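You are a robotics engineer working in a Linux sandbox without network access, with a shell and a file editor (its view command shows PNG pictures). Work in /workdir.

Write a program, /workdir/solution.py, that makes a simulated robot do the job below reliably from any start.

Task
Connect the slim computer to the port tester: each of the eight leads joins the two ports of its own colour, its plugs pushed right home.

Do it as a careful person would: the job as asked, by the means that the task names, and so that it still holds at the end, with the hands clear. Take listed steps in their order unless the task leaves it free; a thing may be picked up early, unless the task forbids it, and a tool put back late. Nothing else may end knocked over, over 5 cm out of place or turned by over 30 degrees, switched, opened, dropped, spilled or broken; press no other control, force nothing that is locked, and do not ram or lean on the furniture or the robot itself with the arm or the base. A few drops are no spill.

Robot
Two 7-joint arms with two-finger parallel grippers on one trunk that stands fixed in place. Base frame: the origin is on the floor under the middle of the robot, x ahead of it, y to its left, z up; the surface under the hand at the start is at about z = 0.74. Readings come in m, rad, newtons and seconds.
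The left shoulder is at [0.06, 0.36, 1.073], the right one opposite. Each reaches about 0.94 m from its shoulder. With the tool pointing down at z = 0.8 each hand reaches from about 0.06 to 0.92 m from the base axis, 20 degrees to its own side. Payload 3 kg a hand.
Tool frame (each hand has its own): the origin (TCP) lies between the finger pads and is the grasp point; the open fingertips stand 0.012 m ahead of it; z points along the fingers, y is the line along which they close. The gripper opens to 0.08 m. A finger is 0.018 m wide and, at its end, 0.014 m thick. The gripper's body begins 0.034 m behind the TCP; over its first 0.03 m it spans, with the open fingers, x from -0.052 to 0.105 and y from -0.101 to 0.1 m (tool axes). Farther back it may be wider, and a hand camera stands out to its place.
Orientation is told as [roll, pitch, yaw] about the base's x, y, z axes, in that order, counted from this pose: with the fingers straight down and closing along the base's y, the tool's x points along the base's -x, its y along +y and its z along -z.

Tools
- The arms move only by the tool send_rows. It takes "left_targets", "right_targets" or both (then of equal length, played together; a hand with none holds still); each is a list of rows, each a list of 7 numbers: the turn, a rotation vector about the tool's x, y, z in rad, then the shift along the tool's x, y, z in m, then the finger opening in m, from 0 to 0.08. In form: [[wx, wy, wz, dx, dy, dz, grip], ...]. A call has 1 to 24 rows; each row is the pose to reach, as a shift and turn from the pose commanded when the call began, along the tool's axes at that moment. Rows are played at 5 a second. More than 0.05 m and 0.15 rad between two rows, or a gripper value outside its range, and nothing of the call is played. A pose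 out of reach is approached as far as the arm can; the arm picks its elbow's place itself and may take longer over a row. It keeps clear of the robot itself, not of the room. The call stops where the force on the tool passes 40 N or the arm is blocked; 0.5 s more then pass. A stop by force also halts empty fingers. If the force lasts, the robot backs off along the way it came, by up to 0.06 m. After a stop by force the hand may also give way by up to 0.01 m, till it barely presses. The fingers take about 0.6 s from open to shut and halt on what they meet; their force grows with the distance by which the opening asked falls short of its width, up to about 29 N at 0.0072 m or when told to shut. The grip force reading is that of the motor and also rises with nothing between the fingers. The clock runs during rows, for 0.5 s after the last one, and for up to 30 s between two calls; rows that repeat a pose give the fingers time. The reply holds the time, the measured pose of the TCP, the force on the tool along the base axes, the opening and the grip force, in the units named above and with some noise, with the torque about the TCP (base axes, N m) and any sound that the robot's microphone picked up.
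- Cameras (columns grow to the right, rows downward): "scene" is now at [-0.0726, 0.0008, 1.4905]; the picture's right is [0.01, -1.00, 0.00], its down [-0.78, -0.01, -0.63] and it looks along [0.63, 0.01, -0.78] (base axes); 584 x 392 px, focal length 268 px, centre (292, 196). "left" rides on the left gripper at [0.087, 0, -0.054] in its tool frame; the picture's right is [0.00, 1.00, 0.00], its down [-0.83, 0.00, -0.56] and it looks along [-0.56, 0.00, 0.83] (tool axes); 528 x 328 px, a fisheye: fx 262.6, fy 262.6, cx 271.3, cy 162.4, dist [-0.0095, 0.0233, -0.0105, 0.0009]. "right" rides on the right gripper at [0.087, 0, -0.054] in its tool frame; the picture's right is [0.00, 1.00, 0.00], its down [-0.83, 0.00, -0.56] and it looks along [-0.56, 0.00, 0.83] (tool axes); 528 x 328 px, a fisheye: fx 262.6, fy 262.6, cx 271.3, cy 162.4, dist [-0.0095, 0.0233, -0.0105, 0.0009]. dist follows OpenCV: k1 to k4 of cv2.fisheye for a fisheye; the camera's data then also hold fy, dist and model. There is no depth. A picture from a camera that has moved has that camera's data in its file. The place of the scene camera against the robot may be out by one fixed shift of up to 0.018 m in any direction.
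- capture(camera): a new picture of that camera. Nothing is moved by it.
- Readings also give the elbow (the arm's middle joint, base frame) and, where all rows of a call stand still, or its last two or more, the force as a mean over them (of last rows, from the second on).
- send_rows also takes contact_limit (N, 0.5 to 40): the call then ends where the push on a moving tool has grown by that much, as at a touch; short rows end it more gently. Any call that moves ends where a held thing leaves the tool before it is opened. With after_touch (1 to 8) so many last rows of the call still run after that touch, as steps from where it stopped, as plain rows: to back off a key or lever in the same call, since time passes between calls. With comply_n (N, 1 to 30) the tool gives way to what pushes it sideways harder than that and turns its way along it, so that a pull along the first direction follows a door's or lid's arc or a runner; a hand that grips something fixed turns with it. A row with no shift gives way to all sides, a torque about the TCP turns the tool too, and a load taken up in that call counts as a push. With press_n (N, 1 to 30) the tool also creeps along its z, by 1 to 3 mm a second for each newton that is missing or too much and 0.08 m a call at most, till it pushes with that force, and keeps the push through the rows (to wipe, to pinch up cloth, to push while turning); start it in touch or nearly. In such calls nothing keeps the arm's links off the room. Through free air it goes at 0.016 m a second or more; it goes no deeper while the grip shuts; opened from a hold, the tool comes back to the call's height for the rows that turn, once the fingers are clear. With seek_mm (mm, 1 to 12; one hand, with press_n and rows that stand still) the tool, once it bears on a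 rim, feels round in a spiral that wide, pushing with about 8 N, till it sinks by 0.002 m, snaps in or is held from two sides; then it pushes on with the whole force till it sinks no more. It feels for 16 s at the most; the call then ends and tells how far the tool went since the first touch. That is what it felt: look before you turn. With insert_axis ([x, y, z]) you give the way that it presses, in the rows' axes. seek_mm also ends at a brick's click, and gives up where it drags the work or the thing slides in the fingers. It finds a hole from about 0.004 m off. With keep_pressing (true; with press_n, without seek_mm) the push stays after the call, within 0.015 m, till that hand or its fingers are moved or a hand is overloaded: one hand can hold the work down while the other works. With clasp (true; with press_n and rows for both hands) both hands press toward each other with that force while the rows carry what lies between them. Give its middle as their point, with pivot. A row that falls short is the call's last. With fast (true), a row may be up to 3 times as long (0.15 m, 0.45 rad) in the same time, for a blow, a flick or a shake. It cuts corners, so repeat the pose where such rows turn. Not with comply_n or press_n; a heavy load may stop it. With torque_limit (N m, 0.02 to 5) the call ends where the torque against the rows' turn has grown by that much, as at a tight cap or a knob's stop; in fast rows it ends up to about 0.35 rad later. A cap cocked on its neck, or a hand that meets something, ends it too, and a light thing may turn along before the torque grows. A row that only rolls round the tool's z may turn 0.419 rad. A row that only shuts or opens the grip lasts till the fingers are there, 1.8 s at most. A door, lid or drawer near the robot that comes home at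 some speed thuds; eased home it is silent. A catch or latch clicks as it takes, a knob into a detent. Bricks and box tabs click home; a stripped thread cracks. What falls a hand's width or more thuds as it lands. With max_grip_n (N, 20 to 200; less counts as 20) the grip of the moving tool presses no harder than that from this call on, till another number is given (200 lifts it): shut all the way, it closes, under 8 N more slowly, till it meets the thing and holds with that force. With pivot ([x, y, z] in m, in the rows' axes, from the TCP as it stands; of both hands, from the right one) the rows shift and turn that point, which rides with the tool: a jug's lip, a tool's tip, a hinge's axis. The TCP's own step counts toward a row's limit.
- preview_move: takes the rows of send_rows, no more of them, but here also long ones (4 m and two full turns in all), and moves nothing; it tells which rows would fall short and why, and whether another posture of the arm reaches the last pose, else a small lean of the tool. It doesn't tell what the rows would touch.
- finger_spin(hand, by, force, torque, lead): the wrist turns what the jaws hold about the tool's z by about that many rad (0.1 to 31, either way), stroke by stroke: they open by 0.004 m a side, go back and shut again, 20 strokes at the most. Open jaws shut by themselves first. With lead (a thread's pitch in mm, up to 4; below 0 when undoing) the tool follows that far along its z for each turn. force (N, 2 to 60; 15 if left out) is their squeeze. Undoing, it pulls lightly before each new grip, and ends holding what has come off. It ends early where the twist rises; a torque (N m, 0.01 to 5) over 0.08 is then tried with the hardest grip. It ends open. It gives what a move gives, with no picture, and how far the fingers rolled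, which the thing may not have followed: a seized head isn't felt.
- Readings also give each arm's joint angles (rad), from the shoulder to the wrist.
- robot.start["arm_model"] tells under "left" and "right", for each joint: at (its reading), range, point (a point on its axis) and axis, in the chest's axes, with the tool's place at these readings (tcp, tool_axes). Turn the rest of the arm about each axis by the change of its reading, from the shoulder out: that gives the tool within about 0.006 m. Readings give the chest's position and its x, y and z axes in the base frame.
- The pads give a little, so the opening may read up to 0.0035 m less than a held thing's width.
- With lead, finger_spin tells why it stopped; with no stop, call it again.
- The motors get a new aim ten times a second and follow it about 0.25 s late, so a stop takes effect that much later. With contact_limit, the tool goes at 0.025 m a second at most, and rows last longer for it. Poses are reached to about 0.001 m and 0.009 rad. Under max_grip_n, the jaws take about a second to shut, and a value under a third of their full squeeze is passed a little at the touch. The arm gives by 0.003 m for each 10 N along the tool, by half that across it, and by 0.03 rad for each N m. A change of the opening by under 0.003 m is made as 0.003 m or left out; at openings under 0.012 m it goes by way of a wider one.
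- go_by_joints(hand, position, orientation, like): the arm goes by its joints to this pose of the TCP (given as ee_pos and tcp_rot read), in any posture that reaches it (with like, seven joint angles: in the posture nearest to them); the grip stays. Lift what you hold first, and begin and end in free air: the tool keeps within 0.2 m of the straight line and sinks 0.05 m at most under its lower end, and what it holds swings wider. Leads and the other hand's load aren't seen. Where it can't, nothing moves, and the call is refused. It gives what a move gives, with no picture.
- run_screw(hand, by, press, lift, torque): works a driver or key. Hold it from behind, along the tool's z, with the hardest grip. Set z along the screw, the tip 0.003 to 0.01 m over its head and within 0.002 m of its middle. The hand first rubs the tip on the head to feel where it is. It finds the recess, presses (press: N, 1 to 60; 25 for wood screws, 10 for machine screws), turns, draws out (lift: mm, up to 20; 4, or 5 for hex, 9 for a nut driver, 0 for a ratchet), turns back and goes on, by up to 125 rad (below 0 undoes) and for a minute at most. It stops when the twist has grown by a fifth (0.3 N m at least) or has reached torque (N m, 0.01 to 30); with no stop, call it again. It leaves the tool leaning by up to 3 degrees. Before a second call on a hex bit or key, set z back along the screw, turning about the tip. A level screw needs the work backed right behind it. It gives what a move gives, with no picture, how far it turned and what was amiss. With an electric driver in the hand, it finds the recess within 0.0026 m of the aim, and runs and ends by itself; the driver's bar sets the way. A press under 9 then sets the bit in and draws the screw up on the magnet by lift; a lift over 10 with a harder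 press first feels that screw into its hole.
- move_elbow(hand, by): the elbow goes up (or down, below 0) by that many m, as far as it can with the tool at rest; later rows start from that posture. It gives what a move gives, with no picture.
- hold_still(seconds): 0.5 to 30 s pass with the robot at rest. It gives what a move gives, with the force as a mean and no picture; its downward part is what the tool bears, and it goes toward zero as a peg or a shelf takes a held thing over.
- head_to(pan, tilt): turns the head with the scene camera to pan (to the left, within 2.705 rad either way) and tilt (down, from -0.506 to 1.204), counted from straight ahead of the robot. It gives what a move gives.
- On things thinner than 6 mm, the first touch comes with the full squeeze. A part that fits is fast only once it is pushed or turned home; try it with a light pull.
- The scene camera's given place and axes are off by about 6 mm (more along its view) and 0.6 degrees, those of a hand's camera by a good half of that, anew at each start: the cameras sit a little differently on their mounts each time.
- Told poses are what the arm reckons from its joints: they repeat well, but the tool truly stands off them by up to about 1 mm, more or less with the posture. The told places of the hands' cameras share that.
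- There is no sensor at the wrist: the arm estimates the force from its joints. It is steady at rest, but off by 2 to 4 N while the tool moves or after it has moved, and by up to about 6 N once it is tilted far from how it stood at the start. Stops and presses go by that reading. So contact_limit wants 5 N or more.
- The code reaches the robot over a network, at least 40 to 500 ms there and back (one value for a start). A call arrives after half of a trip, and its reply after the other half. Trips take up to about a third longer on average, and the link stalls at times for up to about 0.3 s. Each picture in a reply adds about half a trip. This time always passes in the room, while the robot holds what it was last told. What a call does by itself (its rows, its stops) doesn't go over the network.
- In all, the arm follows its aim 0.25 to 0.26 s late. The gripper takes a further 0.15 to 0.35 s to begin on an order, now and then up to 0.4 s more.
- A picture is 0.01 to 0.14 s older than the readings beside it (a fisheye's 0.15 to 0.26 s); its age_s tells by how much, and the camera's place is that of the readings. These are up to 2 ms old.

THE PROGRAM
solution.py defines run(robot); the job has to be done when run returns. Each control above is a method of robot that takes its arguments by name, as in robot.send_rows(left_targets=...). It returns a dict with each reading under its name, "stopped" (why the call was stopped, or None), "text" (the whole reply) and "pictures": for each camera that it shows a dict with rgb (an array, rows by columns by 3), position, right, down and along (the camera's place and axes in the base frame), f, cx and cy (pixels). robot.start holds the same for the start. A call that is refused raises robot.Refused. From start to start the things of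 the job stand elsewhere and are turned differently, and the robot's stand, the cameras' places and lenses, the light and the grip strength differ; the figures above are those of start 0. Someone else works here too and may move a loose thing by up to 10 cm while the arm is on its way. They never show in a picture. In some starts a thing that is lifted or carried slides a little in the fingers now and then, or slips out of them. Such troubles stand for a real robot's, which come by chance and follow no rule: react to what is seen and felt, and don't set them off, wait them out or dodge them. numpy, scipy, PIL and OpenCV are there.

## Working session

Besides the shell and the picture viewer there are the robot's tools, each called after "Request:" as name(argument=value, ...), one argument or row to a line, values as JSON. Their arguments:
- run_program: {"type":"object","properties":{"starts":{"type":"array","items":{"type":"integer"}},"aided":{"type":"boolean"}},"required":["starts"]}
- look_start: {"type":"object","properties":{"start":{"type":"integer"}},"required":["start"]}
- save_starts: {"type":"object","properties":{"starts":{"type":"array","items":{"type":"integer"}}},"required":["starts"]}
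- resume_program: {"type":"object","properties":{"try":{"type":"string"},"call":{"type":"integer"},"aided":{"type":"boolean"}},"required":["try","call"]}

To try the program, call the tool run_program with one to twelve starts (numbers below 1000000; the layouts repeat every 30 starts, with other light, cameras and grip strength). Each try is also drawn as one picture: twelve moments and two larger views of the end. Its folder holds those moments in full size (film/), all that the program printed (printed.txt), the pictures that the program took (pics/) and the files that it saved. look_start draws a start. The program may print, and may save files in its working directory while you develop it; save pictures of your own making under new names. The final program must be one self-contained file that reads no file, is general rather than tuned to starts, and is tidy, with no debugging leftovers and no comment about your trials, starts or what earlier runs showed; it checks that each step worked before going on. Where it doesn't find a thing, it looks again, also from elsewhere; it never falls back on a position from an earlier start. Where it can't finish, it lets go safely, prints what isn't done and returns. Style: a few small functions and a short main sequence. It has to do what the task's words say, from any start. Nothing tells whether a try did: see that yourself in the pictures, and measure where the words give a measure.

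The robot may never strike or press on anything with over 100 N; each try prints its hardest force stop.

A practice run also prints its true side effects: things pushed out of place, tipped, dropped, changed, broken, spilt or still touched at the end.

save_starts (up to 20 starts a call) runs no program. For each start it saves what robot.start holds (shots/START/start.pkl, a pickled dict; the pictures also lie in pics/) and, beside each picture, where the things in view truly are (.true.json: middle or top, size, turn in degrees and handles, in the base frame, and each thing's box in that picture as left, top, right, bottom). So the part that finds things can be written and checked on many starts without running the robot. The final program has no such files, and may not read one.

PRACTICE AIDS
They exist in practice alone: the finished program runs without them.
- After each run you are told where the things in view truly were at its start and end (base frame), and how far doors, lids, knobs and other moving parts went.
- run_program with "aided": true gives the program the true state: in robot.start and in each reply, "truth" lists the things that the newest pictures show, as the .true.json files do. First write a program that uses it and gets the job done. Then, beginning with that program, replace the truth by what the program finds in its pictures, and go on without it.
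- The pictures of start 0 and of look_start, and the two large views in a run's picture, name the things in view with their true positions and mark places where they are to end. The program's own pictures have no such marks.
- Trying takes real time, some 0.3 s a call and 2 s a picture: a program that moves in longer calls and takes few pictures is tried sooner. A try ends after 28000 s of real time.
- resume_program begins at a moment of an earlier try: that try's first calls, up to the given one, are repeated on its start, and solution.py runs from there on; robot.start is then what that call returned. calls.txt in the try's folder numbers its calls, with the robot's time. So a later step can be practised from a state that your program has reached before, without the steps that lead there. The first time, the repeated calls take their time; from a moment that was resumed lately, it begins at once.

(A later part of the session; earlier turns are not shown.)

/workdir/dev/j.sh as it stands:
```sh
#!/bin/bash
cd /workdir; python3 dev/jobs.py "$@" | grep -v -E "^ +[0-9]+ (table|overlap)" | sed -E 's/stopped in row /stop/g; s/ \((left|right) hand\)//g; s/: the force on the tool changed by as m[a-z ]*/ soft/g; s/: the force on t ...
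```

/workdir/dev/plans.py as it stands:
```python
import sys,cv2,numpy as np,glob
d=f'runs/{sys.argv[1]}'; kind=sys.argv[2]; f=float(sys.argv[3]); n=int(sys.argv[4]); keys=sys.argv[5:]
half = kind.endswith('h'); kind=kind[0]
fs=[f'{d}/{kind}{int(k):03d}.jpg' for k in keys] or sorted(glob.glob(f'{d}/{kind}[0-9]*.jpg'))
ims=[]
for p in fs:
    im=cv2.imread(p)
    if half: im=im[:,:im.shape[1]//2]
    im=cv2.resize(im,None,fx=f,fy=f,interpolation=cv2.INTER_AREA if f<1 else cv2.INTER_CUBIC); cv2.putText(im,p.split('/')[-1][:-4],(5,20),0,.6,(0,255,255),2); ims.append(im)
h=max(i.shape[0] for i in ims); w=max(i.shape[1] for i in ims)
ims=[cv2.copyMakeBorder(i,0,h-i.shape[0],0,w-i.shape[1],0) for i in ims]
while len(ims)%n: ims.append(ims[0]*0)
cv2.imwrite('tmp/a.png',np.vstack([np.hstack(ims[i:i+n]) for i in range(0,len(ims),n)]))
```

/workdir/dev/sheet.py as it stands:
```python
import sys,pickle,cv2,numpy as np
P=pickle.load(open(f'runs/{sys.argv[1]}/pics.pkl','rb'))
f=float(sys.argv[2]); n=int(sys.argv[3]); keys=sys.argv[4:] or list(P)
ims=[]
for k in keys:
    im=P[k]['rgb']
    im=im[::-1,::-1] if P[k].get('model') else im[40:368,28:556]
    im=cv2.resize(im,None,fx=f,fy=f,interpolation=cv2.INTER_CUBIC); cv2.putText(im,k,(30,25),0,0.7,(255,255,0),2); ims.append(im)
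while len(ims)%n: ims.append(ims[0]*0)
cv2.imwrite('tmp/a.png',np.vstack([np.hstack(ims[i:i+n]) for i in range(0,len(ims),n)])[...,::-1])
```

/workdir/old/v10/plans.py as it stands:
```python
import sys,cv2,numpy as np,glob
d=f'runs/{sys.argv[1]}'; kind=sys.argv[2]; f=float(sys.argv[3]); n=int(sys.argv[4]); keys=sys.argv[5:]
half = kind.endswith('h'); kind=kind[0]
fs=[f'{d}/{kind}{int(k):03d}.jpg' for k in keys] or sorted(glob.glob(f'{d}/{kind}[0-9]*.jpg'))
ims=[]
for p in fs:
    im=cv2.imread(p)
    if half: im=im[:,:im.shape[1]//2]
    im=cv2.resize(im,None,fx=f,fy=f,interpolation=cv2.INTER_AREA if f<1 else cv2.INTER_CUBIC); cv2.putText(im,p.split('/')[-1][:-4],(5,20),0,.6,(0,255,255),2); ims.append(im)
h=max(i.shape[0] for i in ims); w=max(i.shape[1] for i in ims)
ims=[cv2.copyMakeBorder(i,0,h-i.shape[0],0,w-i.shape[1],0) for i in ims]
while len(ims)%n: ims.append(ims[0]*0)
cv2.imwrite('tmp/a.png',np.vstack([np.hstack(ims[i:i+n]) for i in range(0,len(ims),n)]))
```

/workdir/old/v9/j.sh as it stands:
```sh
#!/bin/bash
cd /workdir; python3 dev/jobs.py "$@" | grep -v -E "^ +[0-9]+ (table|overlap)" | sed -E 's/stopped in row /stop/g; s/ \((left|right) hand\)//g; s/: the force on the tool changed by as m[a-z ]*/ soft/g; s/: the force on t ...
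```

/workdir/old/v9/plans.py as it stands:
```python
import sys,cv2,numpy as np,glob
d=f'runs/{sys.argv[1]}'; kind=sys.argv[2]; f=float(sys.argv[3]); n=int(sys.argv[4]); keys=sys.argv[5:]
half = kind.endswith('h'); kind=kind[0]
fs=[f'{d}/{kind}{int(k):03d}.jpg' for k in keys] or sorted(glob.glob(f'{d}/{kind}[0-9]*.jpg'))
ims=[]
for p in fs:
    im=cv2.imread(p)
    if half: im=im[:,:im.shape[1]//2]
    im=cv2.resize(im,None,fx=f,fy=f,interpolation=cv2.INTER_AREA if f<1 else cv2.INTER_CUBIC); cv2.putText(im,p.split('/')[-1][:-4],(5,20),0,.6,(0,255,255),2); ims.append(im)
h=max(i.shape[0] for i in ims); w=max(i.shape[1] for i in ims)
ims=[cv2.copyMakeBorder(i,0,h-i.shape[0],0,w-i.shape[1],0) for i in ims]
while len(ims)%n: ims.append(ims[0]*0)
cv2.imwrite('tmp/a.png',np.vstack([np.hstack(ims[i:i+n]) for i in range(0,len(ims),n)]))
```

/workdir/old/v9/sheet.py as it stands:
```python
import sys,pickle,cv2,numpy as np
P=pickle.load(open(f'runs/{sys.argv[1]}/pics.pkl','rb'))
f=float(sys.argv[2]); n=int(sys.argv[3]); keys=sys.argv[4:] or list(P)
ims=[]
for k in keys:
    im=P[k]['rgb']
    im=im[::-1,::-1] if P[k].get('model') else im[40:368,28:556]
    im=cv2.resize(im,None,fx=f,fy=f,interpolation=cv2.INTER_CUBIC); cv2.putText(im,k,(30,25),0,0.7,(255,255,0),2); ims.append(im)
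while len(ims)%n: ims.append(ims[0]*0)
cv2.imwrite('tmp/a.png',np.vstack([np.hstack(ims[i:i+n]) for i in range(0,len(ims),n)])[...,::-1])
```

View /workdir/tmp/b.png

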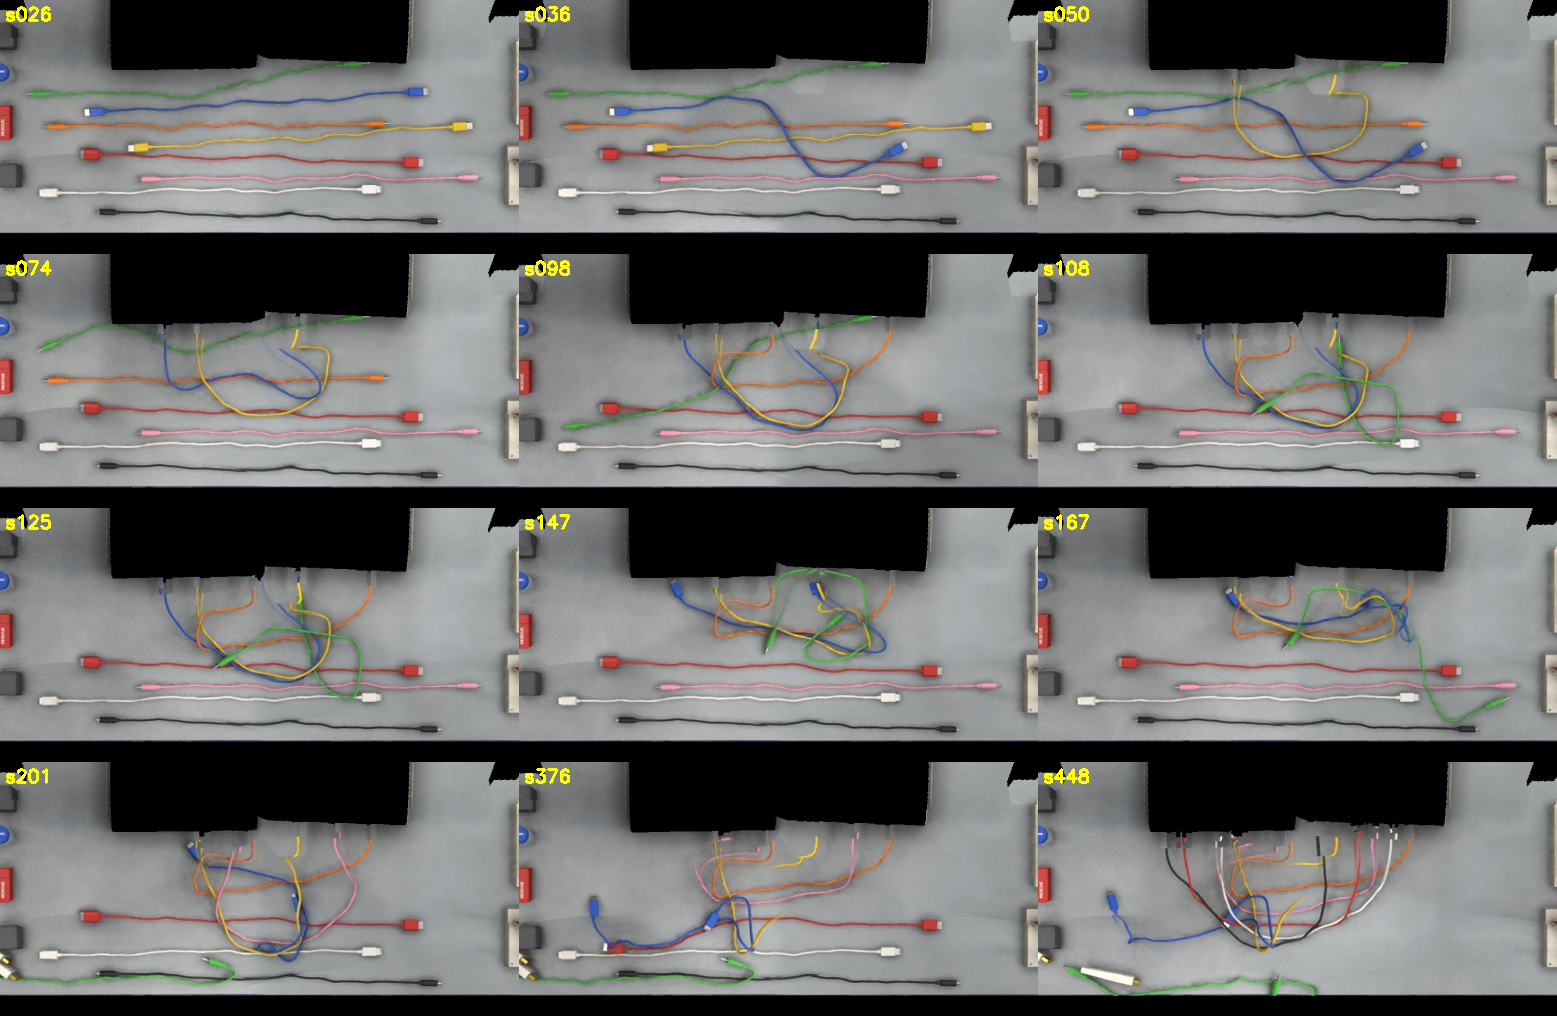

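View /workdir/tmp/a.png

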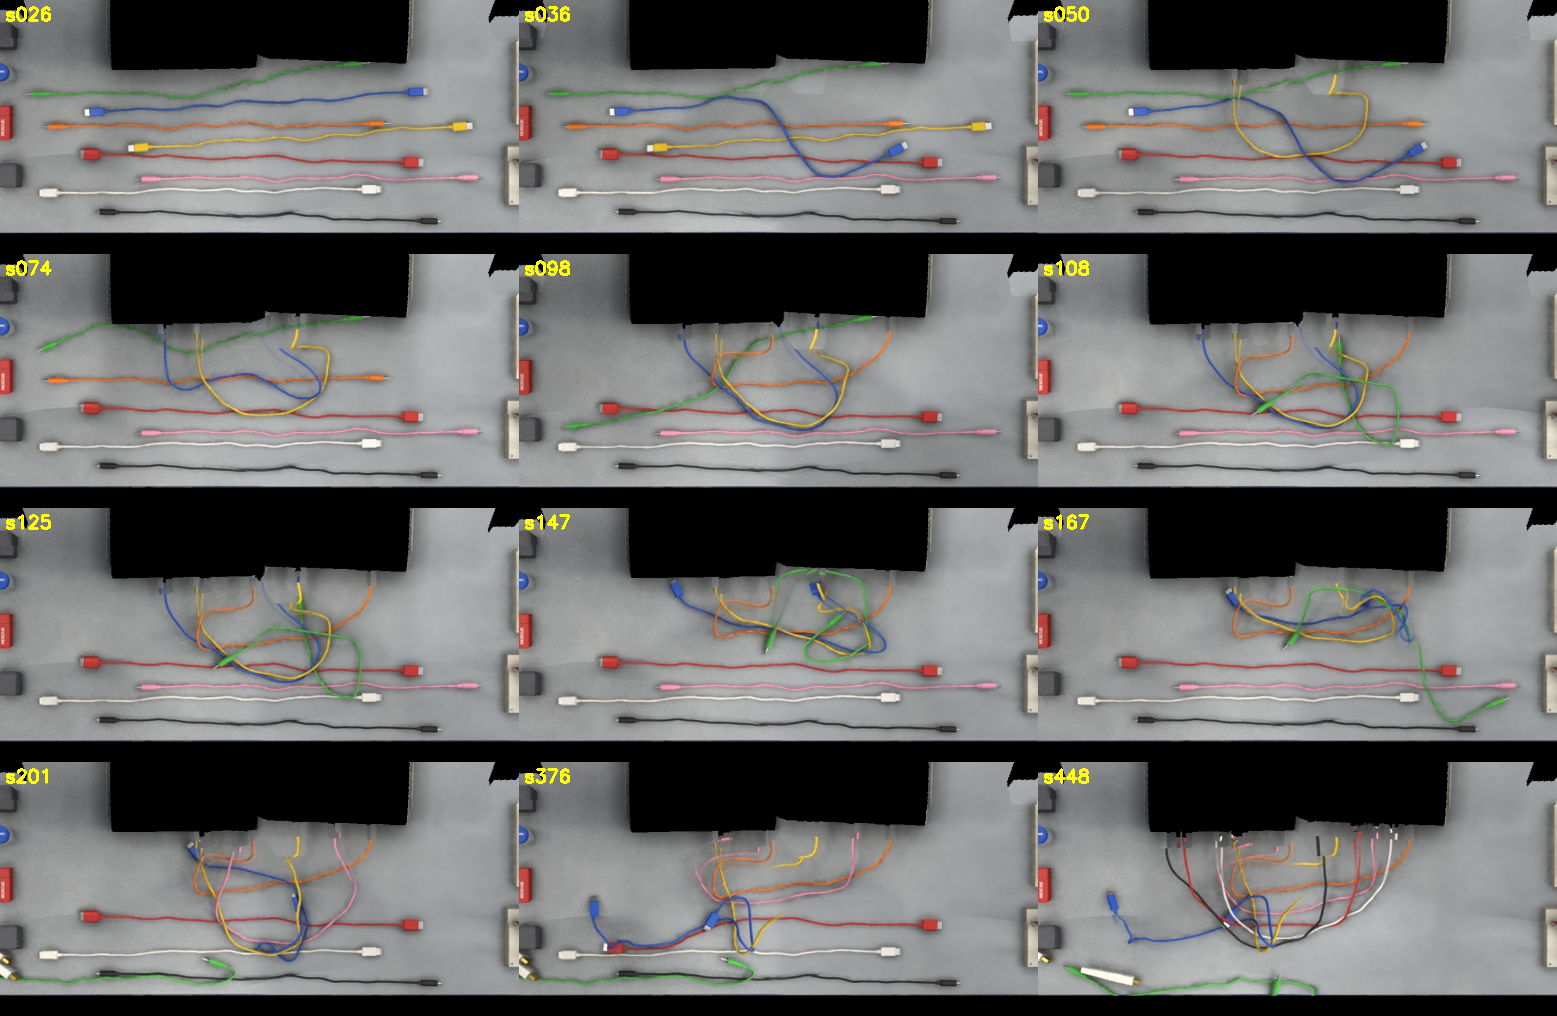

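```bash
cd /workdir; python3 dev/plans.py 045_start227 sh 0.53 3 022 045 055 065 079 089 095 109 126 164 186 216 2>&1 | tail -1; ls runs/045_start227 | grep "^s" | tail -5; python3 tmp/offl.py 045_start227 45 | grep -v "^box"| cut -c1-150; python3 tmp/offl.py 045_start20 36 | grep -E "green" | cut -c1-150
```

```text
AttributeError: 'NoneType' object has no attribute 'shape'
s182.jpg
s186.jpg
s196.jpg
s217.jpg
solution.py
overlap left [-265.1  -12.3   -0.4  -12.3] None
overlap right [-120.2  -60.5   -0.1  -60.5] None
  end black left 1.49 [-0.058  0.155  0.31 ] insert 0.0
  end black right 1.5 [-0.273 -0.368 -1.603] insert 0.0
  end red left 1.44 [-0.176  0.327  1.57 ] insert 0.0
  end red right 1.48 [-0.195 -0.304 -1.683] insert 1.54
  end blue left 1.49 [-0.233  0.208  1.43 ] insert 1.0
  end blue right 1.48 [-0.113 -0.338 -1.113] insert 0.0
  end white left 1.5 [-0.277  0.371  1.54 ] insert 0.0
  end white right 1.44 [-0.251 -0.259 -1.573] insert 1.0
  end yellow left 1.47 [-0.152  0.26   1.51 ] insert 1.76
  end yellow right 1.44 [-0.172 -0.368 -1.543] insert 0.0
  end green left 1.5 [-0.036  0.35   1.51 ] insert 0.0
  end green right 1.5 [-0.141 -0.266 -1.773] insert 3.0
  end pink left 1.5 [-0.214  0.265  1.51 ] insert 0.0
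  end pink right 1.5 [-0.214 -0.362 -1.603] insert 0.0
  end orange left 1.5 [-0.121  0.37   1.57 ] insert 0.0
  end orange right 1.5 [-0.159 -0.255 -1.823] insert 3.0
-0.61 [('left', 'pink', 'insert', np.float64(0.0), np.float64(0.01), array([0.  , 0.  , 1.51])), ('right', 'pink', 'insert', np.float64(0.0), np.float
-0.57 [('left', 'black', 'insert', np.float64(0.0), np.float64(0.012), array([0.  , 0.  , 0.31])), ('right', 'black', 'insert', np.float64(0.0), np.fl
0.55 [('left', 'blue', 'insert', np.float64(1.0), np.float64(0.016), array([0.  , 0.  , 1.43])), ('right', 'blue', 'insert', np.float64(0.0), np.float
1.99 [('right', 'white', 'insert', np.float64(1.0), np.float64(0.016), array([ 0.   ,  0.   , -1.573])), ('left', 'white', 'insert', np.float64(0.0), 
2.3 [('right', 'red', 'insert', np.float64(1.54), np.float64(0.02), array([ 0.   ,  0.   , -1.683])), ('left', 'red', 'insert', np.float64(0.0), np.fl
2.41 [('right', 'orange', 'insert', np.float64(3.0), np.float64(0.01), array([ 0.   ,  0.   , -1.823])), ('left', 'orange', 'insert', np.float64(0.0),
2.46 [('left', 'yellow', 'insert', np.float64(1.76), np.float64(0.015), array([0.  , 0.  , 1.51])), ('right', 'yellow', 'insert', np.float64(0.0), np.
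3.68 [('right', 'green', 'insert', np.float64(3.0), np.float64(0.01), array([ 0.   ,  0.   , -1.773])), ('left', 'green', 'insert', np.float64(0.0), n
  end green left 1.5 [-0.058  0.428  1.57 ] insert 0.0
  end green right 0.99 [-0.012 -0.085  1.66 ] NO WAY
```

```bash
cd /workdir; python3 dev/plans.py 045_start227 sh 0.53 3 022 045 055 065 079 089 095 109 126 164 186 217 2>&1 | tail -1; cp tmp/a.png tmp/b.png; awk -F'[[ ]' '$2>=860' runs/045_start227/log.txt | grep -E "seat|PRESS|took|relief|pop|off" | cut -c1-150 | head -24; python3 dev/sheet.py 045_start227 1.0 3 198 199 204 205 206 207
```

```text
[861 t=2367 p198]    seat left red 0.2
[863 t=2370 p199]    seat left blue 3.6
[865 t=2373 p200]    seat left white 0.0
[867 t=2375 p201]    seat left yellow 0.4
[869 t=2378 p202]    seat left green 0.8
[871 t=2381 p203]    seat left pink 0.8
[873 t=2383 p204]    seat left orange 1.8
[874 t=2390 p204] PRESS left blue 0.0036000000000000025
[878 t=2399 p204]    relief 0.0
[878 t=2399 p204] took left blue 0.0 [ 0.0375 -0.0058  0.0039  0.0022] [-5.  -1.6  4.8]
[881 t=2406 p205]    off [ 0.9  0.4 -1.8]
[882 t=2410 p205] PRESS left orange 0.0018000000000000017
[886 t=2419 p205]    relief 0.006
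[886 t=2419 p205] took left orange 0.006 [ 0.0355 -0.0053 -0.0021  0.0012] [-1.2 -1.   0.6]
[887 t=2420 p205]    reply: heard: pop
[892 t=2430 p205]    off [ 1.8  0.4 -0.6]
[895 t=2439 p206]    seat right blue 0.4
[897 t=2441 p207]    seat right black -0.4
[899 t=2444 p208]    seat right yellow 0.2
[901 t=2447 p209]    seat right red 0.2
[903 t=2450 p210]    seat right pink -0.4
[905 t=2452 p211]    seat right white 0.2
[907 t=2455 p212]    seat right orange -1.2
[909 t=2458 p213]    seat right green -0.2
```

View /workdir/tmp/b.png

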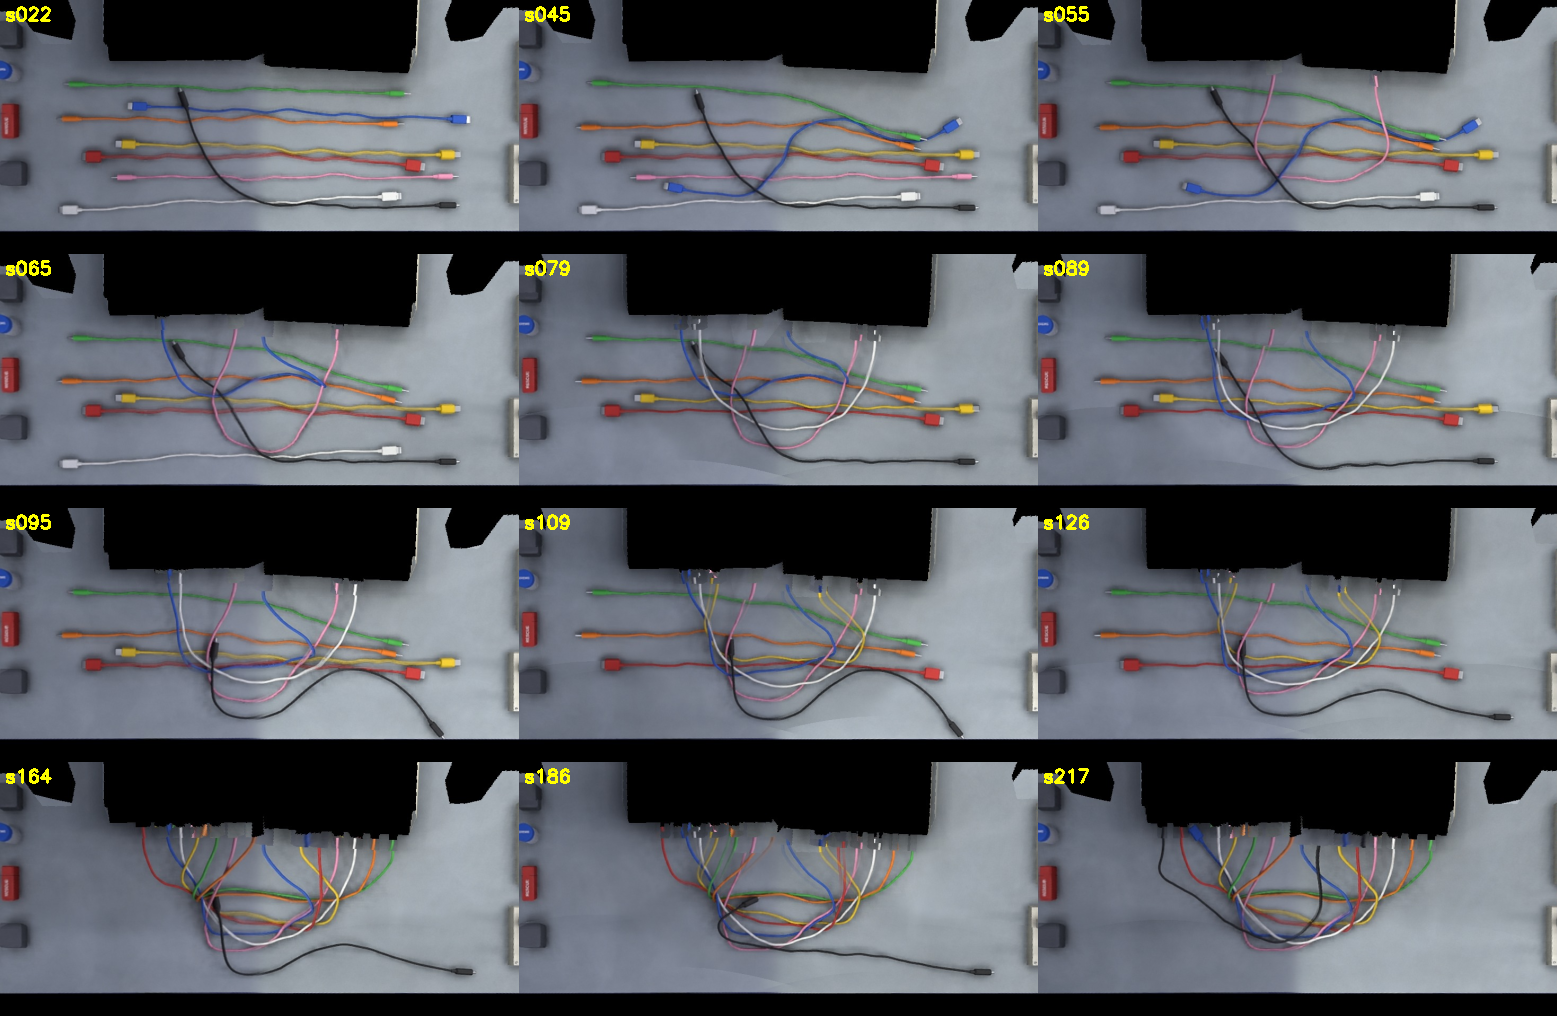

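View /workdir/tmp/a.png

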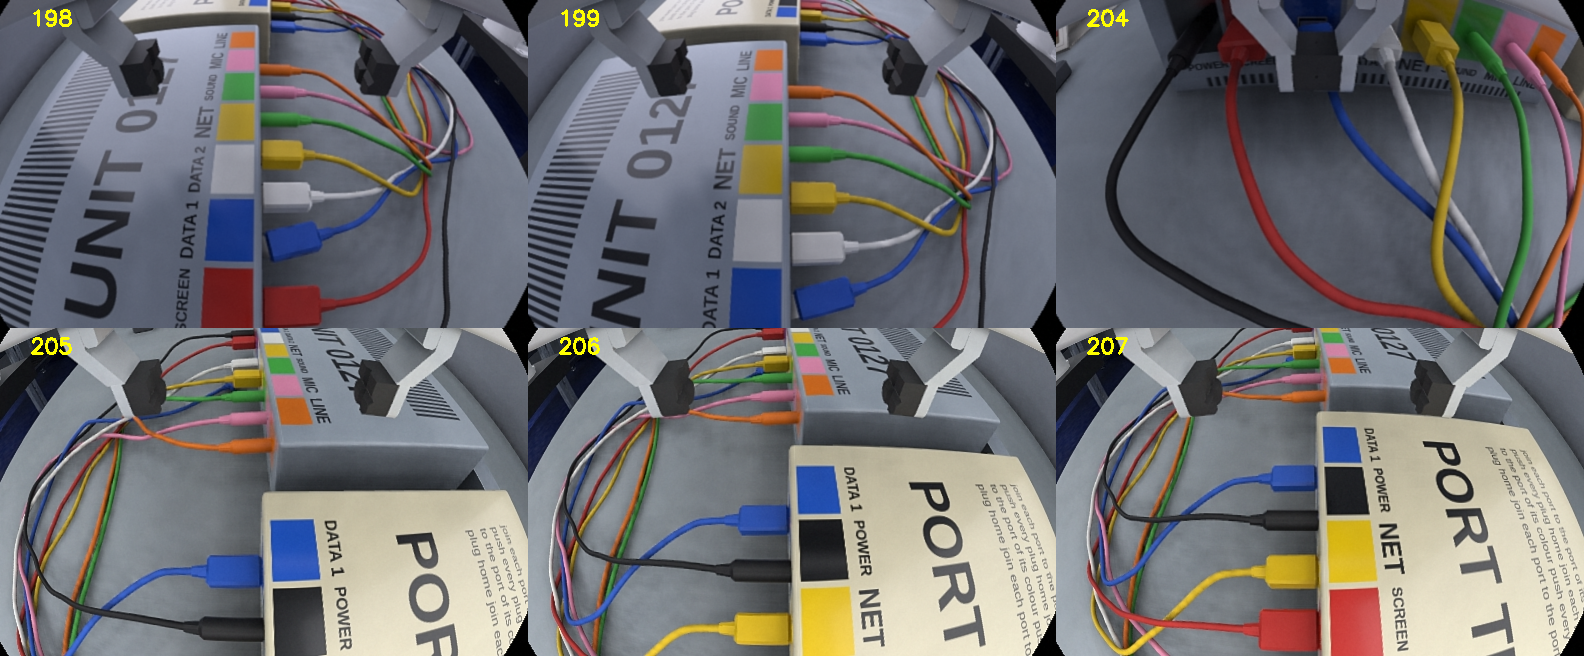

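```bash
cd /workdir; for s in 211 213 226 222 21 23 24 25; do W=215 dev/j.sh 045_start$s | grep -v -E "covered|blaredblu|blublayel" | grep -v -E "insert [0-9.]+: fit[0-9.]+ insert\([^)]*\)( r[0-9.]+)* w[0-9.]+( (e[-0-9./]+|~|OK[-0-9.]+))*$"; done
```

```text
== 045_start211
 <stop17 soft>
   52 shoved [-29.6 2.4 -2.4] [-7.2 0.2 1.5]
 BOXl130[8.3, 6.5, 0.3, -58.9]
60 p26 Lgre move 2.76: fit0.82 move(3.14 b37 p0.50) r5.2 r6.2 w6.2 <stop3 LOST> TAUT
   78 PEELED 0.0 [0.2 0.2 1.]
89 p34 Lgre move 3.41: fit0.81 move(3.85 b37 p0.34) r5.9 w5.9
   102 PEELED 0.0058 [0.9 -0.6 -0.1]
 put BOXl141[-9.3, -11.5, -4.1, 64.5]
116 p41 Rgre comb 3.12: len0.075
134 p47 Lblu comb 3.62: dn1.1 len0.105
152 p53 Lblu insert 1.51: fit0.87 insert(1.03 b19) dn1.3 w14.9
217 p63 Rora move 1.8: fit0.82 move(1.9 b6) w8.6 put
239 p69 Lgre insert 0.81: fit0.42 NOWAY
256 p75 Lgre insert 1.8: fit0.43 move(4.6 b21) dn1.4 w2.6
284 p86 Lgre insert 1.39: fit0.71 up[2.9, 1.7] insert(2.2 b21) w8.8
628 p136 Rwhi insert 0.87: fit0.75 move(1.35 b6) w15.2 <stop4 soft> put
663 p144 Lwhi insert 0.21: fit0.88 insert(0.21 b39) r5.8 w5.8 e0.2/0.041 ~ OK-0.1 BOXl81[-0.1, 0.5, -0.1, -0.3] e-0.7/0.004 ~ OK1.0
734 p154 Rred insert 0.21: fit0.91 insert(0.81 b27) w19.2 BOXl61[-0.5, 0.5, 0.9, 6.4] e-1.2/0.001 OK1.6 regrip 0.0102 regrip2 0.0102 r6.1 w6.1 e-2.1/-0.005 OK0.8
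== 045_start213
   52 shoved [-5. 1.7 -4.7] [-11.7 1. -4.2]
 BOXr154[21.8, 1.3, -3.4, -12.6]
60 p26 Lyel rake 2.0: fit0.78 rake(2.0 b16 p-0.33) dn2.2 len0.087
82 p34 Lgre rake 4.0: fit0.75 rake(4.0 b18 p-0.31) len0.102
104 p42 Rgre move 1.4: fit0.82 move(1.4 b21 p0.34) w8.6 put
204 p60 Rpin insert 0.0: fit0.78 insert(0.0 b21) w8.4 e0.6/-0.042 OK-0.2 e-0.1/0.103 ~ OK0.7 BOXl190[1.7, -1.3, 0.4, 2.1]
276 p70 Rgre insert 0.0: fit0.82 insert(0.0 b21) w8.6 e4.1/-0.168 e-0.3/0.082 OK1.4 regrip 0.0089 regrip2 0.0089 w8.9 e0.0/-0.056 OK-1.8
496 p103 Rora insert 0.0: fit0.83 insert(0.0 b21) w8.6 BOXl164[-1.6, 0.6, -0.4, 1.5] e0.5/-0.028 OK0.2 e0.0/0.034 OK1.1 BOXl162[1.6, -0.5, 0.1, -1.7]
556 p111 Lwhi move 1.23: fit0.79 move(1.2 b23) w15.1 put
== 045_start226
   59 shoved [-6.7 2.1 -3.3] [-25.9 2.8 2.5]
 BOXl117[30.6, 3.1, 0.6, -58.5]
   69 shoved [-9.4 -0.3 -2.5] [-30.5 -0.5 5.6]
 <stop11 soft>
   79 shoved [-9.6 0. -4.9] [-6.2 -0.8 -0.4]
87 p38 Lgre move 2.61: fit0.83 move(2.61 b37 p0.33) dn1.1 r5.1 r6.0 w6.0
   104 PEELED 0.006 [-2.1 0.2 -1.2]
 put BOXl119[-2.4, -1.7, -4.1, 12.3]
117 p45 Lgre rake 0.8: fit0.81 up[-0.1, 4.7] move(2.06 b25) w8.6 put
139 p51 Rblu move 1.55: fit0.89 comb(3.48 b120 p-0.16) len0.107
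160 p59 Rgre rake 0.8: fit0.82 rake(0.8 b15 p-0.34) len0.077
188 p71 Lblu move 2.38: fit0.9 move(2.35 b6) <stop6 soft> dn10.1 <stop7 soft> dn7.6
   204 SLIDE 0.075
 w0.0
219 p81 Rgre rake 1.84: fit0.82 rake(1.72 b22) len0.047 <stop2 HARD>
241 p89 Lblu rake 3.8: fit0.89 rake(3.8 b12 p-0.34) len0.077
338 p111 Lgre insert 0.0: fit0.8 up[-0.1, 6.1] insert(0.06 b24) w8.6
347 p113 Rgre insert 0.0: fit0.8 rake(2.65 b24) len0.027 put
385 p123 Rgre insert 0.4: fit0.81 move(1.38 b1) w8.7 put put
412 p129 Lgre rake 1.2: fit0.81 rake(1.2 b10) len0.037
582 p159 Rgre insert 1.51: fit0.82 move(2.28 b1 p0.17) w8.5 put put
737 p185 Lpin insert 0.13: fit0.79 up[0.2, 4.4] insert(0.19 b29 p-0.11) w8.5
819 p197 Rred insert 0.21: fit0.89 insert(0.21 b39) r5.5 r5.6 w5.6 BOXl71[-0.1, 0.3, 0.4, 2.0] e-0.9/0.006 OK0.7 e0.6/0.008 ~ OK-0.4
879 p205 Lwhi insert 0.21: fit0.86 roll0.2 insert(0.21 b39) r5.5 r5.5 w5.5
893 p207 Rwhi insert 0.0: fit0.86 insert(0.0 b23) w15.2 BOXl78[0.3, 0.5, 0.3, -0.1] e-0.8/-0.032 OK0.9 e2.1/0.034 OK-0.0
== 045_start222
48 p22 Lgre move 1.2: fit0.81 move(1.2 b21) w8.5 put
69 p28 Lyel move 1.38: fit0.9 move(1.38 b1) w14.3 put
91 p34 Rgre rake 1.8: fit0.84 rake(1.8 b17 p-0.32) len0.087
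113 p42 Lblu comb 3.48: dn2.2 len0.085
== 045_start21
 <stop15 soft>
   52 shoved [-21.4 -3.4 -2.1] [-1.2 0.5 -1.2]
 BOXl149[6.7, 0.4, -0.4, 1.9]
 <stop17 soft>
   62 shoved [-16.9 -0.8 -2.3] [-3.3 0.6 -0.5]
 BOXr171[6.4, -1.6, -0.4, 17.7]
70 p30 Lblu move 2.61: fit0.89 move(2.91 b39 p0.34) r4.3 r4.9 r4.9 w4.9
   90 PEELED 0.0046 [-0.2 -0.9 -0.4]
 put BOXl158[-4.4, -5.0, -4.9, 30.5]
104 p37 Rgre move 2.61: fit0.83 move(2.61 b37 p0.34) r5.7 w5.7
   118 PEELED 0.0057 [-1. 1.8 0.3]
 put BOXr171[-1.9, 0.9, -3.8, -7.0]
138 p48 Lgre rake 1.8: fit0.82 rake(1.8 b12 p-0.35) len0.072
159 p56 Rblu comb 3.61: dn1.1 len0.09
254 p76 Rblu move 5.0: fit0.88 move(5.0 b23) <stop7 soft> dn1.4 w14.9 put
277 p83 Lpin insert 1.0: fit0.84 insert(1.0 b21) <stop7 soft> w8.4
505 p121 Lblu insert 0.21: fit0.62 up[4.2, 6.8] NOWAY
522 p127 Lblu insert 1.01: fit0.64 up[4.5, 6.7] insert(1.17 b19) w16.7
531 p129 Rblu insert 0.0: fit0.89 insert(0.0 b23) w15.1 e1.0/-0.114 x-8.2 x-8.4 x-8.2 x-8.1 x-8.1 e0.1/0.003 OK0.3 regrip 0.0151 regrip2 0.0078 w15.1 e-0.9/0.006 OK2.0
724 p157 Lred insert 0.21: fit0.89 insert(0.81 b27) w18.9 put regrip 0.01 regrip2 0.01 r5.9 w5.9 BOXl85[-0.7, -0.0, 0.3, -0.4] e-1.3/0.002 OK0.8
789 p166 Rred insert 1.01: fit0.9 move(1.2 b23) w18.9 put
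854 p179 Lwhi insert 0.21: fit0.84 roll0.2 insert(0.21 b39) r5.4 r5.4 w5.4
869 p181 Rwhi insert 0.0: fit0.85 insert(0.0 b23) w15.1 BOXl89[-0.1, -0.2, 0.1, -2.5] e1.2/-0.007 OK0.3 e0.7/-0.005 ~ OK-0.3
== 045_start23
 <stop19 HARD>
   52 shoved [-7.3 0.9 -4.4] [0.5 -2.5 -2.5]
 BOXl171[17.5, 4.0, -3.2, -49.5]
60 p26 Lora move 1.4: fit0.81 move(1.4 b21 p0.34) w8.5 put
81 p32 Lgre move 1.38: fit0.81 move(1.38 b1) w8.5 put
103 p38 Lblu move 3.0: fit0.85 move(3.0 b23) w15.1 put
126 p45 Rgre rake 3.8: fit0.82 rake(3.8 b15 p-0.33) len0.082
158 p55 Rpin insert 0.0: fit0.81 insert(0.0 b21) w8.5 e1.0/0.014 OK1.4 off [0.2 0. -4.4] e-0.3/0.113 OK0.4
216 p63 Rgre move 2.87: fit0.83 move(2.86 b1) w8.6 put
388 p91 Rblu insert 0.0: fit0.9 insert(0.0 b23) w15.1 e0.5/-0.005 OK-0.5 off [0.5 0.1 -4.5] e-0.2/-0.004 OK0.3
530 p111 Rbla insert 0.0: fit0.86 insert(0.0 b25) w10.5 e-1.7/0.072 OK1.0 off [1.1 0.4 -4.8] e-0.1/0.145 ~ OK0.4
598 p121 Rwhi insert 0.0: fit0.85 insert(0.0 b23) w15.0 e0.3/-0.009 ~ OK-0.3 regrip 0.0082 regrip2 0.0082 r5.9 w5.9 e-0.2/-0.018 OK0.2
684 p133 Rgre insert 0.0: fit0.83 insert(0.0 b21) w8.5 e-0.5/0.06 OK0.4 e-0.4/0.091 OK0.2 [seat left orange 2.6]
   762 PRESS left orange 0.0026000000000000016
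 r5.5 r6.0 w6.0 BOXl138[1.6, -1.3, 0.2, 14.3] [seat left green 1.2] [seat left orange 4.8]
   817 PRESS left orange 0.004800000000000003
 r4.8 r5.7 w5.7 ~ BOXl133[3.4, -1.9, -0.4, 28.1] [seat left green 1.2] [seat left pink 4.2] [seat left orange 4.6]
   879 PRESS left pink 0.004200000000000002
 r5.5 r6.0 w6.0 ~ [seat left green 1.0] [seat left orange 2.6]
== 045_start24
50 p22 Rgre comb 3.36: dn2.1 len0.085
68 p28 Rblu rake 1.8: fit0.9 rake(1.8 b0) len0.057
89 p36 Lblu rake 3.8: fit0.89 rake(3.8 b18 p-0.16) <stop7 soft> dn2.6 len0.054
182 p54 Lblu insert 1.0: fit0.88 insert(1.0 b23) dn1.6 w15.0
191 p56 Rblu insert 0.0: fit0.9 insert(0.0 b23) w15.0 e0.3/-0.038 ~ x-5.3 ~ OK1.4 e-0.7/0.004 OK1.3
349 p77 Lred insert 0.21: fit0.91 insert(0.21 b39) r5.9 w5.9 e-1.1/0.006 ~ OK0.9 regrip 0.0101 regrip2 0.0101 r5.9 w5.9 e-0.2/-0.001 x-8.3 x-8.2 x-8.1 OK-0.0
586 p110 Rgre insert 3.0: fit0.84 insert(3.0 b21) <stop7 soft> dn7.0
   599 SLIDE 0.05
 w8.8
== 045_start25
50 p22 Rgre rake 1.8: fit0.82 rake(1.8 b18 p-0.32) len0.092
72 p30 Lblu move 2.0: fit0.89 move(2.0 b23) w15.1 put
95 p37 Lora comb 3.12: len0.1
113 p43 Rblu move 2.99: fit0.89 move(2.72 b39 p0.34) r4.5 r4.6 w4.6 put
139 p49 Lyel insert 0.71: fit0.81 roll0.2 insert(0.71 b37) r5.7 w5.7
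151 p51 Ryel insert 0.0: fit0.88 insert(0.0 b21) w14.0 e1.5/0.084 x-12.6 x-12.6 ~ OK-0.1 e0.2/-0.005 ~ OK1.1
231 p61 Rgre insert 1.0: fit0.81 insert(1.0 b21) dn2.7
   244 SLIDE 0.05
 <stop15 soft>
346 p81 Lred insert 0.03: fit0.89 move(1.35 b6) w19.0 <stop4 soft> put put
375 p87 Lora insert 1.0: fit0.82 insert(1.0 b21) dn1.1 w8.3
513 p107 Rred insert 2.36: fit0.82 up[1.3, 8.4] insert(4.01 b38) r4.9 r5.2 r5.6 w5.6
604 p119 Lgre insert 0.26: fit0.83 insert(1.27 b28 p0.34) w8.5 e1.1/-0.066 ~ OK3.9 e-1.0/0.004 ~ OK0.8 off [-5. 0.2 -0.8] BOXr165[1.6, -2.7, -0.5, 19.8]
674 p127 Lwhi move 1.23: fit0.83 move(1.29 b16) w15.0 put
697 p133 Rblu insert 3.0: fit0.9 insert(3.0 b23) <stop6 soft> dn6.5
   709 SLIDE 0.05
 w15.0
789 p147 Rwhi insert 0.0: fit0.87 insert(0.0 b23) w14.7 e-0.2/-0.012 OK0.7 <thud>
```

```bash
cd /workdir; awk -F'[[ ]' '$2>=735' runs/045_start23/log.txt | grep -E "seat left (or|pi|gr)|PRESS|took|relief|pop|snap|off|push|box left" | cut -c1-170; grep -B3 -A3 thud runs/045_start25/log.txt | cut -c1-200; grep -E "left orange" runs/045_start23/log.txt | grep -E "pushed|took" | head
```

```text
[735 t=1869 p137]    off [-0.8 -0.4 -1.4]
[744 t=1902 p141] box left 146 [ 0.8 -0.5  0.4 -0.4 -0.1 -0.7] 0.88
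[757 t=1927 p147]    seat left green 0.8
[759 t=1930 p148]    seat left pink 0.4
[761 t=1933 p149]    seat left orange 2.6
[762 t=1938 p149] PRESS left orange 0.0026000000000000016
[766 t=1947 p149]    relief 0.0055
[769 t=1953 p149]    relief 0.006
[769 t=1953 p149] took left orange 0.006 [ 0.0355 -0.0055 -0.0051 -0.0028] [-3.1  0.  -2.6]
[769 t=1953 p149]    push -1.1 [-2.4  0.5  0. ] [-3.1  0.2 -2.6] 0.006 0
[770 t=1955 p149]    push 0.9 [-2.4  0.4 -0.3] [-9.   1.1 -0.8] 0.006 0
[771 t=1956 p149]    push 2.9 [-2.4  0.3 -0.3] [-14.1   1.7  -0.4] 0.006 0
[772 t=1958 p149]    push 4.9 [-0.4 -0.6 -0.1] [-13.5  -1.7  -0.6] 0.006 0
[773 t=1959 p149]    push 6.9 [ 0.7 -0.8 -0.1] [-16.5  -1.   -0. ] 0.006 0
[776 t=1965 p149]    off [-0.6 -0.9 -3.2]
[799 t=2002 p161] box left 138 [ 1.6 -1.3  0.2  0.3  0.2 14.3] 0.86
[812 t=2028 p167]    seat left green 1.2
[814 t=2031 p168]    seat left pink 0.6
[816 t=2033 p169]    seat left orange 4.8
[817 t=2039 p169] PRESS left orange 0.004800000000000003
[821 t=2048 p169]    relief 0.0048
[824 t=2053 p169]    relief 0.0057
[824 t=2053 p169] took left orange 0.0057 [ 0.0355 -0.0055 -0.0007  0.0034] [-1.7 -0.2 -1.4]
[824 t=2053 p169]    push -3.3 [-3.6  0.9  0. ] [-1.7 -0.1 -1.4] 0.0057 0
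[825 t=2055 p169]    push -1.3 [-3.5  0.8 -0.2] [-7.3  0.7 -0.4] 0.0057 0
[826 t=2056 p169]    push 0.7 [-3.5  0.6 -0.3] [-13.    2.   -0.6] 0.0057 0
[827 t=2058 p169]    push 2.7 [-2.2  0.1  0. ] [-15.3   1.4  -0.1] 0.0059 0
[828 t=2059 p169]    push 4.7 [-0.3 -0.6  0.5] [-13.7   0.1  -3.2] 0.006 0
[829 t=2060 p169]    push 6.7 [ 1.1 -1.   0.1] [-14.7  -0.4  -1.2] 0.006 0
[830 t=2062 p169]    push 8.7 [ 2.4 -1.4  0.1] [-16.8  -1.3  -2.8] 0.006 0
[831 t=2063 p169]    push 10.5 [ 2.6 -1.5  0.2] [-18.7  -1.   -3. ] 0.006 1
[833 t=2068 p169]    push 11.6 [ 2.7 -1.6 -0.2] [-22.1  -0.3  -1.5] 0.006 2
[835 t=2072 p169]    push 11.6 [ 2.9 -1.6 -0.8] [-25.1  -0.8  -0.2] 0.006 3
[838 t=2078 p169]    off [-0.6 -1.4 -2.1]
[861 t=2114 p181] box left 133 [ 3.4 -1.9 -0.4  0.3 -1.7 28.1] 0.86
[874 t=2140 p187]    seat left green 1.2
[876 t=2142 p188]    seat left pink 4.2
[878 t=2147 p189]    seat left orange 4.6
[879 t=2153 p189] PRESS left pink 0.004200000000000002
[883 t=2161 p189]    relief 0.0055
[886 t=2167 p189]    relief 0.006
[886 t=2167 p189] took left pink 0.006 [ 0.0355 -0.0061  0.0015 -0.0023] [-1.7 -1.3 -1.8]
[886 t=2167 p189]    push -2.7 [-3.4  0.8 -0. ] [-1.8 -1.1 -1.8] 0.006 0
[887 t=2168 p189]    push -0.7 [-3.4  0.7 -0.1] [-7.7 -0.1 -0.4] 0.006 0
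[888 t=2170 p189]    push 1.3 [-3.4  0.6 -0.1] [-12.4  -0.1  -0.4] 0.006 0
[889 t=2171 p189]    push 3.3 [-3.3  0.4 -0.3] [-17.2   0.5   0.7] 0.006 0
[890 t=2173 p189]    push 4.9 [-3.   0.4 -0.4] [-22.1   1.4   1. ] 0.006 1
[892 t=2177 p189]    push 4.9 [-3.   0.3 -0.5] [-21.4  -1.9  -1.3] 0.006 2
[894 t=2182 p189]    push 5.1 [-3.   0.3 -0.4] [-20.5  -1.5  -1.1] 0.006 3
[897 t=2188 p189]    off [-0.8 -1.3 -1.7]
[920 t=2224 p201] box left 137 [ 0.1 -0.3 -0.2 -2.2  0.1 -1.7] 0.85
[933 t=2249 p207]    seat left green 1.0
[935 t=2252 p208]    seat left pink 0.6
[937 t=2254 p209]    seat left orange 2.6
[816 t=1994 p150]    push 5.0 [0.7 0.1 1.1] [-16.7  -0.1   3.2] 0.0147 0
[817 t=1995 p150] pushed right white (0, 0) 0.7 {'snap'}
[819 t=1999 p150]    off [-1.6 -0.2 -1.8]
[822 t=2020 p150]    reply: heard: thud
[824 t=2040 p150] CHECKPOINT 824 [([-0.000844, -0.002249, -0.001449, 0.003608, 0.000527, -0.000526], [0.707799, 0.093407, 0.781826, -0.001511, -0.000826, 0.069776], ['black', 'red', 'blue', 'white', '
[830 t=2048 p154] box left 152 [-0.1 -0.1 -0.2 -0.3 -0.4 -0.4] 0.87
[830 t=2048 p154] box right 150 [-0.1 -0.5 -0.1 -0.4 -1.2  1.2] 0.85
[68 t=127 p28] took left orange 0.0085 [ 0.0239 -0.0033  0.002  -0.335 ] [0.9 0.6 0.8]
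[256 t=617 p73] took left orange 0.0086 [ 0.0203 -0.0078 -0.003  -0.003 ] [-1.  -0.9  0.3]
[297 t=720 p75] pushed left orange (0, 0) -0.0 {'snap'}
[769 t=1953 p149] took left orange 0.006 [ 0.0355 -0.0055 -0.0051 -0.0028] [-3.1  0.  -2.6]
[824 t=2053 p169] took left orange 0.0057 [ 0.0355 -0.0055 -0.0007  0.0034] [-1.7 -0.2 -1.4]
```

```bash
cd /workdir; python3 dev/sheet.py 045_start23 1.0 3 147 148 168 187 188 208; cp tmp/a.png tmp/b.png; grep -h " seat " runs/04[45]_*/log.txt | awk '{k=$5" "$6; if ($7!="None") {v[k]=v[k]" "$7}} END {for (k in v) print k, v[k]}' | sort | cut -c1-200; sed -n 818,826p runs/045_start25/calls.txt; ls runs/045_start25/film
```

```text
left black  0.0 -0.2 -0.4 -0.4 -0.2 -0.2 -0.2 0.0 -0.2 -0.6 -0.2 -0.4 -0.4 -0.2 -0.6 -0.4 -0.8 -0.2 -0.2 0.0 -0.2 -0.4 -0.2
left blue  0.0 0.0 0.0 0.0 0.2 0.4 0.6 0.2 0.2 0.0 0.2 0.2 0.6 3.6 0.0 0.0 0.2 0.2 0.2 3.6 0.4 0.4 0.4 0.4 0.0 0.2
left green  0.8 0.8 0.8 -1.4 0.4 0.2 0.0 -0.2 0.6 0.6 -0.4 0.6 0.2 -0.6 -1.2 0.8 0.8 0.8 1.2 1.2 1.0 -0.2 0.2
left orange  2.0 2.4 0.8 -1.8 0.4 0.4 -0.6 -0.6 0.2 -1.8 1.6 0.8 -0.4 0.6 -0.8 -0.6 -1.8 1.8 0.6 2.6 4.8 4.6 2.6 -0.2 0.4
left pink  0.4 0.4 0.4 -1.6 0.0 0.0 -0.8 -1.0 0.2 -1.8 0.2 -0.8 0.4 0.0 -0.6 -1.8 0.8 0.8 0.4 0.6 4.2 0.6 -0.6 0.0
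left red  0.2 0.0 0.2 0.2 0.2 0.4 0.2 0.2 0.4 0.0 0.6 0.2 0.0 0.2 0.4 0.0 0.2 0.0 0.6 0.6 0.6 0.8 0.2 0.4
left white  0.0 0.0 -0.2 0.0 0.2 0.4 0.2 0.0 0.2 -0.2 0.0 0.0 0.0 0.2 -0.2 0.0 0.2 0.4 0.2 0.4 0.2 0.0 0.4
left yellow  0.0 0.0 -0.2 -0.2 0.2 0.2 0.2 0.2 0.0 -0.2 0.2 0.0 0.2 0.2 0.2 0.0 -0.2 0.4 0.2 0.4 0.2 0.4 0.6 -0.2 0.6
right black  -0.2 0.0 0.0 -0.2 -0.2 -0.2 -0.2 -0.4 -0.2 0.0 1.0 -0.2 -0.6 -0.4 -0.2 -0.4 -0.4 -0.4 -0.2 -0.2 -0.4 -0.2 -0.2 0.2
right blue  0.4 0.4 0.4 0.2 0.4 0.4 0.0 0.6 0.4 0.2 0.0 0.2 0.4 0.6 0.4 0.6 0.2 0.2 0.4 0.2 0.2 0.2 0.2 0.2 0.4 0.4
right green  0.8 0.8 0.8 -0.6 -0.2 0.2 0.6 0.4 -0.4 0.4 -0.6 0.6 0.6 0.4 0.6 -0.2 -0.4 0.2 0.2 0.4 0.2 -0.6 0.8
right orange  -0.2 0.2 -0.2 -1.4 -1.0 -0.8 -0.4 -0.2 -1.2 0.6 0.0 -0.6 -0.2 0.4 -1.4 -0.4 -0.4 -0.6 0.0 -1.2 -1.0 -0.4 -0.2 -0.6 -0.8 -1.4 0.0
right pink  0.6 0.6 0.6 -0.6 0.0 -0.2 0.4 0.6 -0.4 1.0 0.0 -0.8 0.4 0.2 -0.2 0.6 -0.4 -0.6 0.2 0.0 0.2 0.2 -0.4 0.6
right red  0.4 0.4 0.6 0.2 0.8 0.8 0.6 0.6 0.8 0.2 0.4 0.4 0.2 0.4 0.6 0.2 0.2 0.4 0.4 0.4 0.6 0.4 0.6 0.2
right white  0.0 0.0 -0.2 0.0 0.4 0.2 0.0 -0.2 0.2 0.0 0.2 -0.8 -0.8 -0.8 0.0 0.2 -0.2 -0.2 0.0 -0.2 -0.6 0.2 0.2
right yellow  0.4 0.6 0.4 0.2 0.4 0.2 0.2 0.4 0.2 0.2 0.4 3.0 0.4 0.2 0.6 0.4 0.2 0.2 0.2 0.2 0.2 0.2 0.0 0.4 0.2
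818 1996.8 s send_rows
819 1999.2 s send_rows
820 2016.6 s send_rows
821 2018.0 s send_rows
822 2020.1 s send_rows
823 2038.7 s send_rows
824 2040.2 s send_rows
825 2044.2 s send_rows
826 2044.6 s capture
00_0s.png
01_46s.png
02_97s.png
03_198s.png
04_322s.png
05_499s.png
06_692s.png
07_934s.png
08_1167s.png
09_1442s.png
10_1800s.png
11_2208s.png
```

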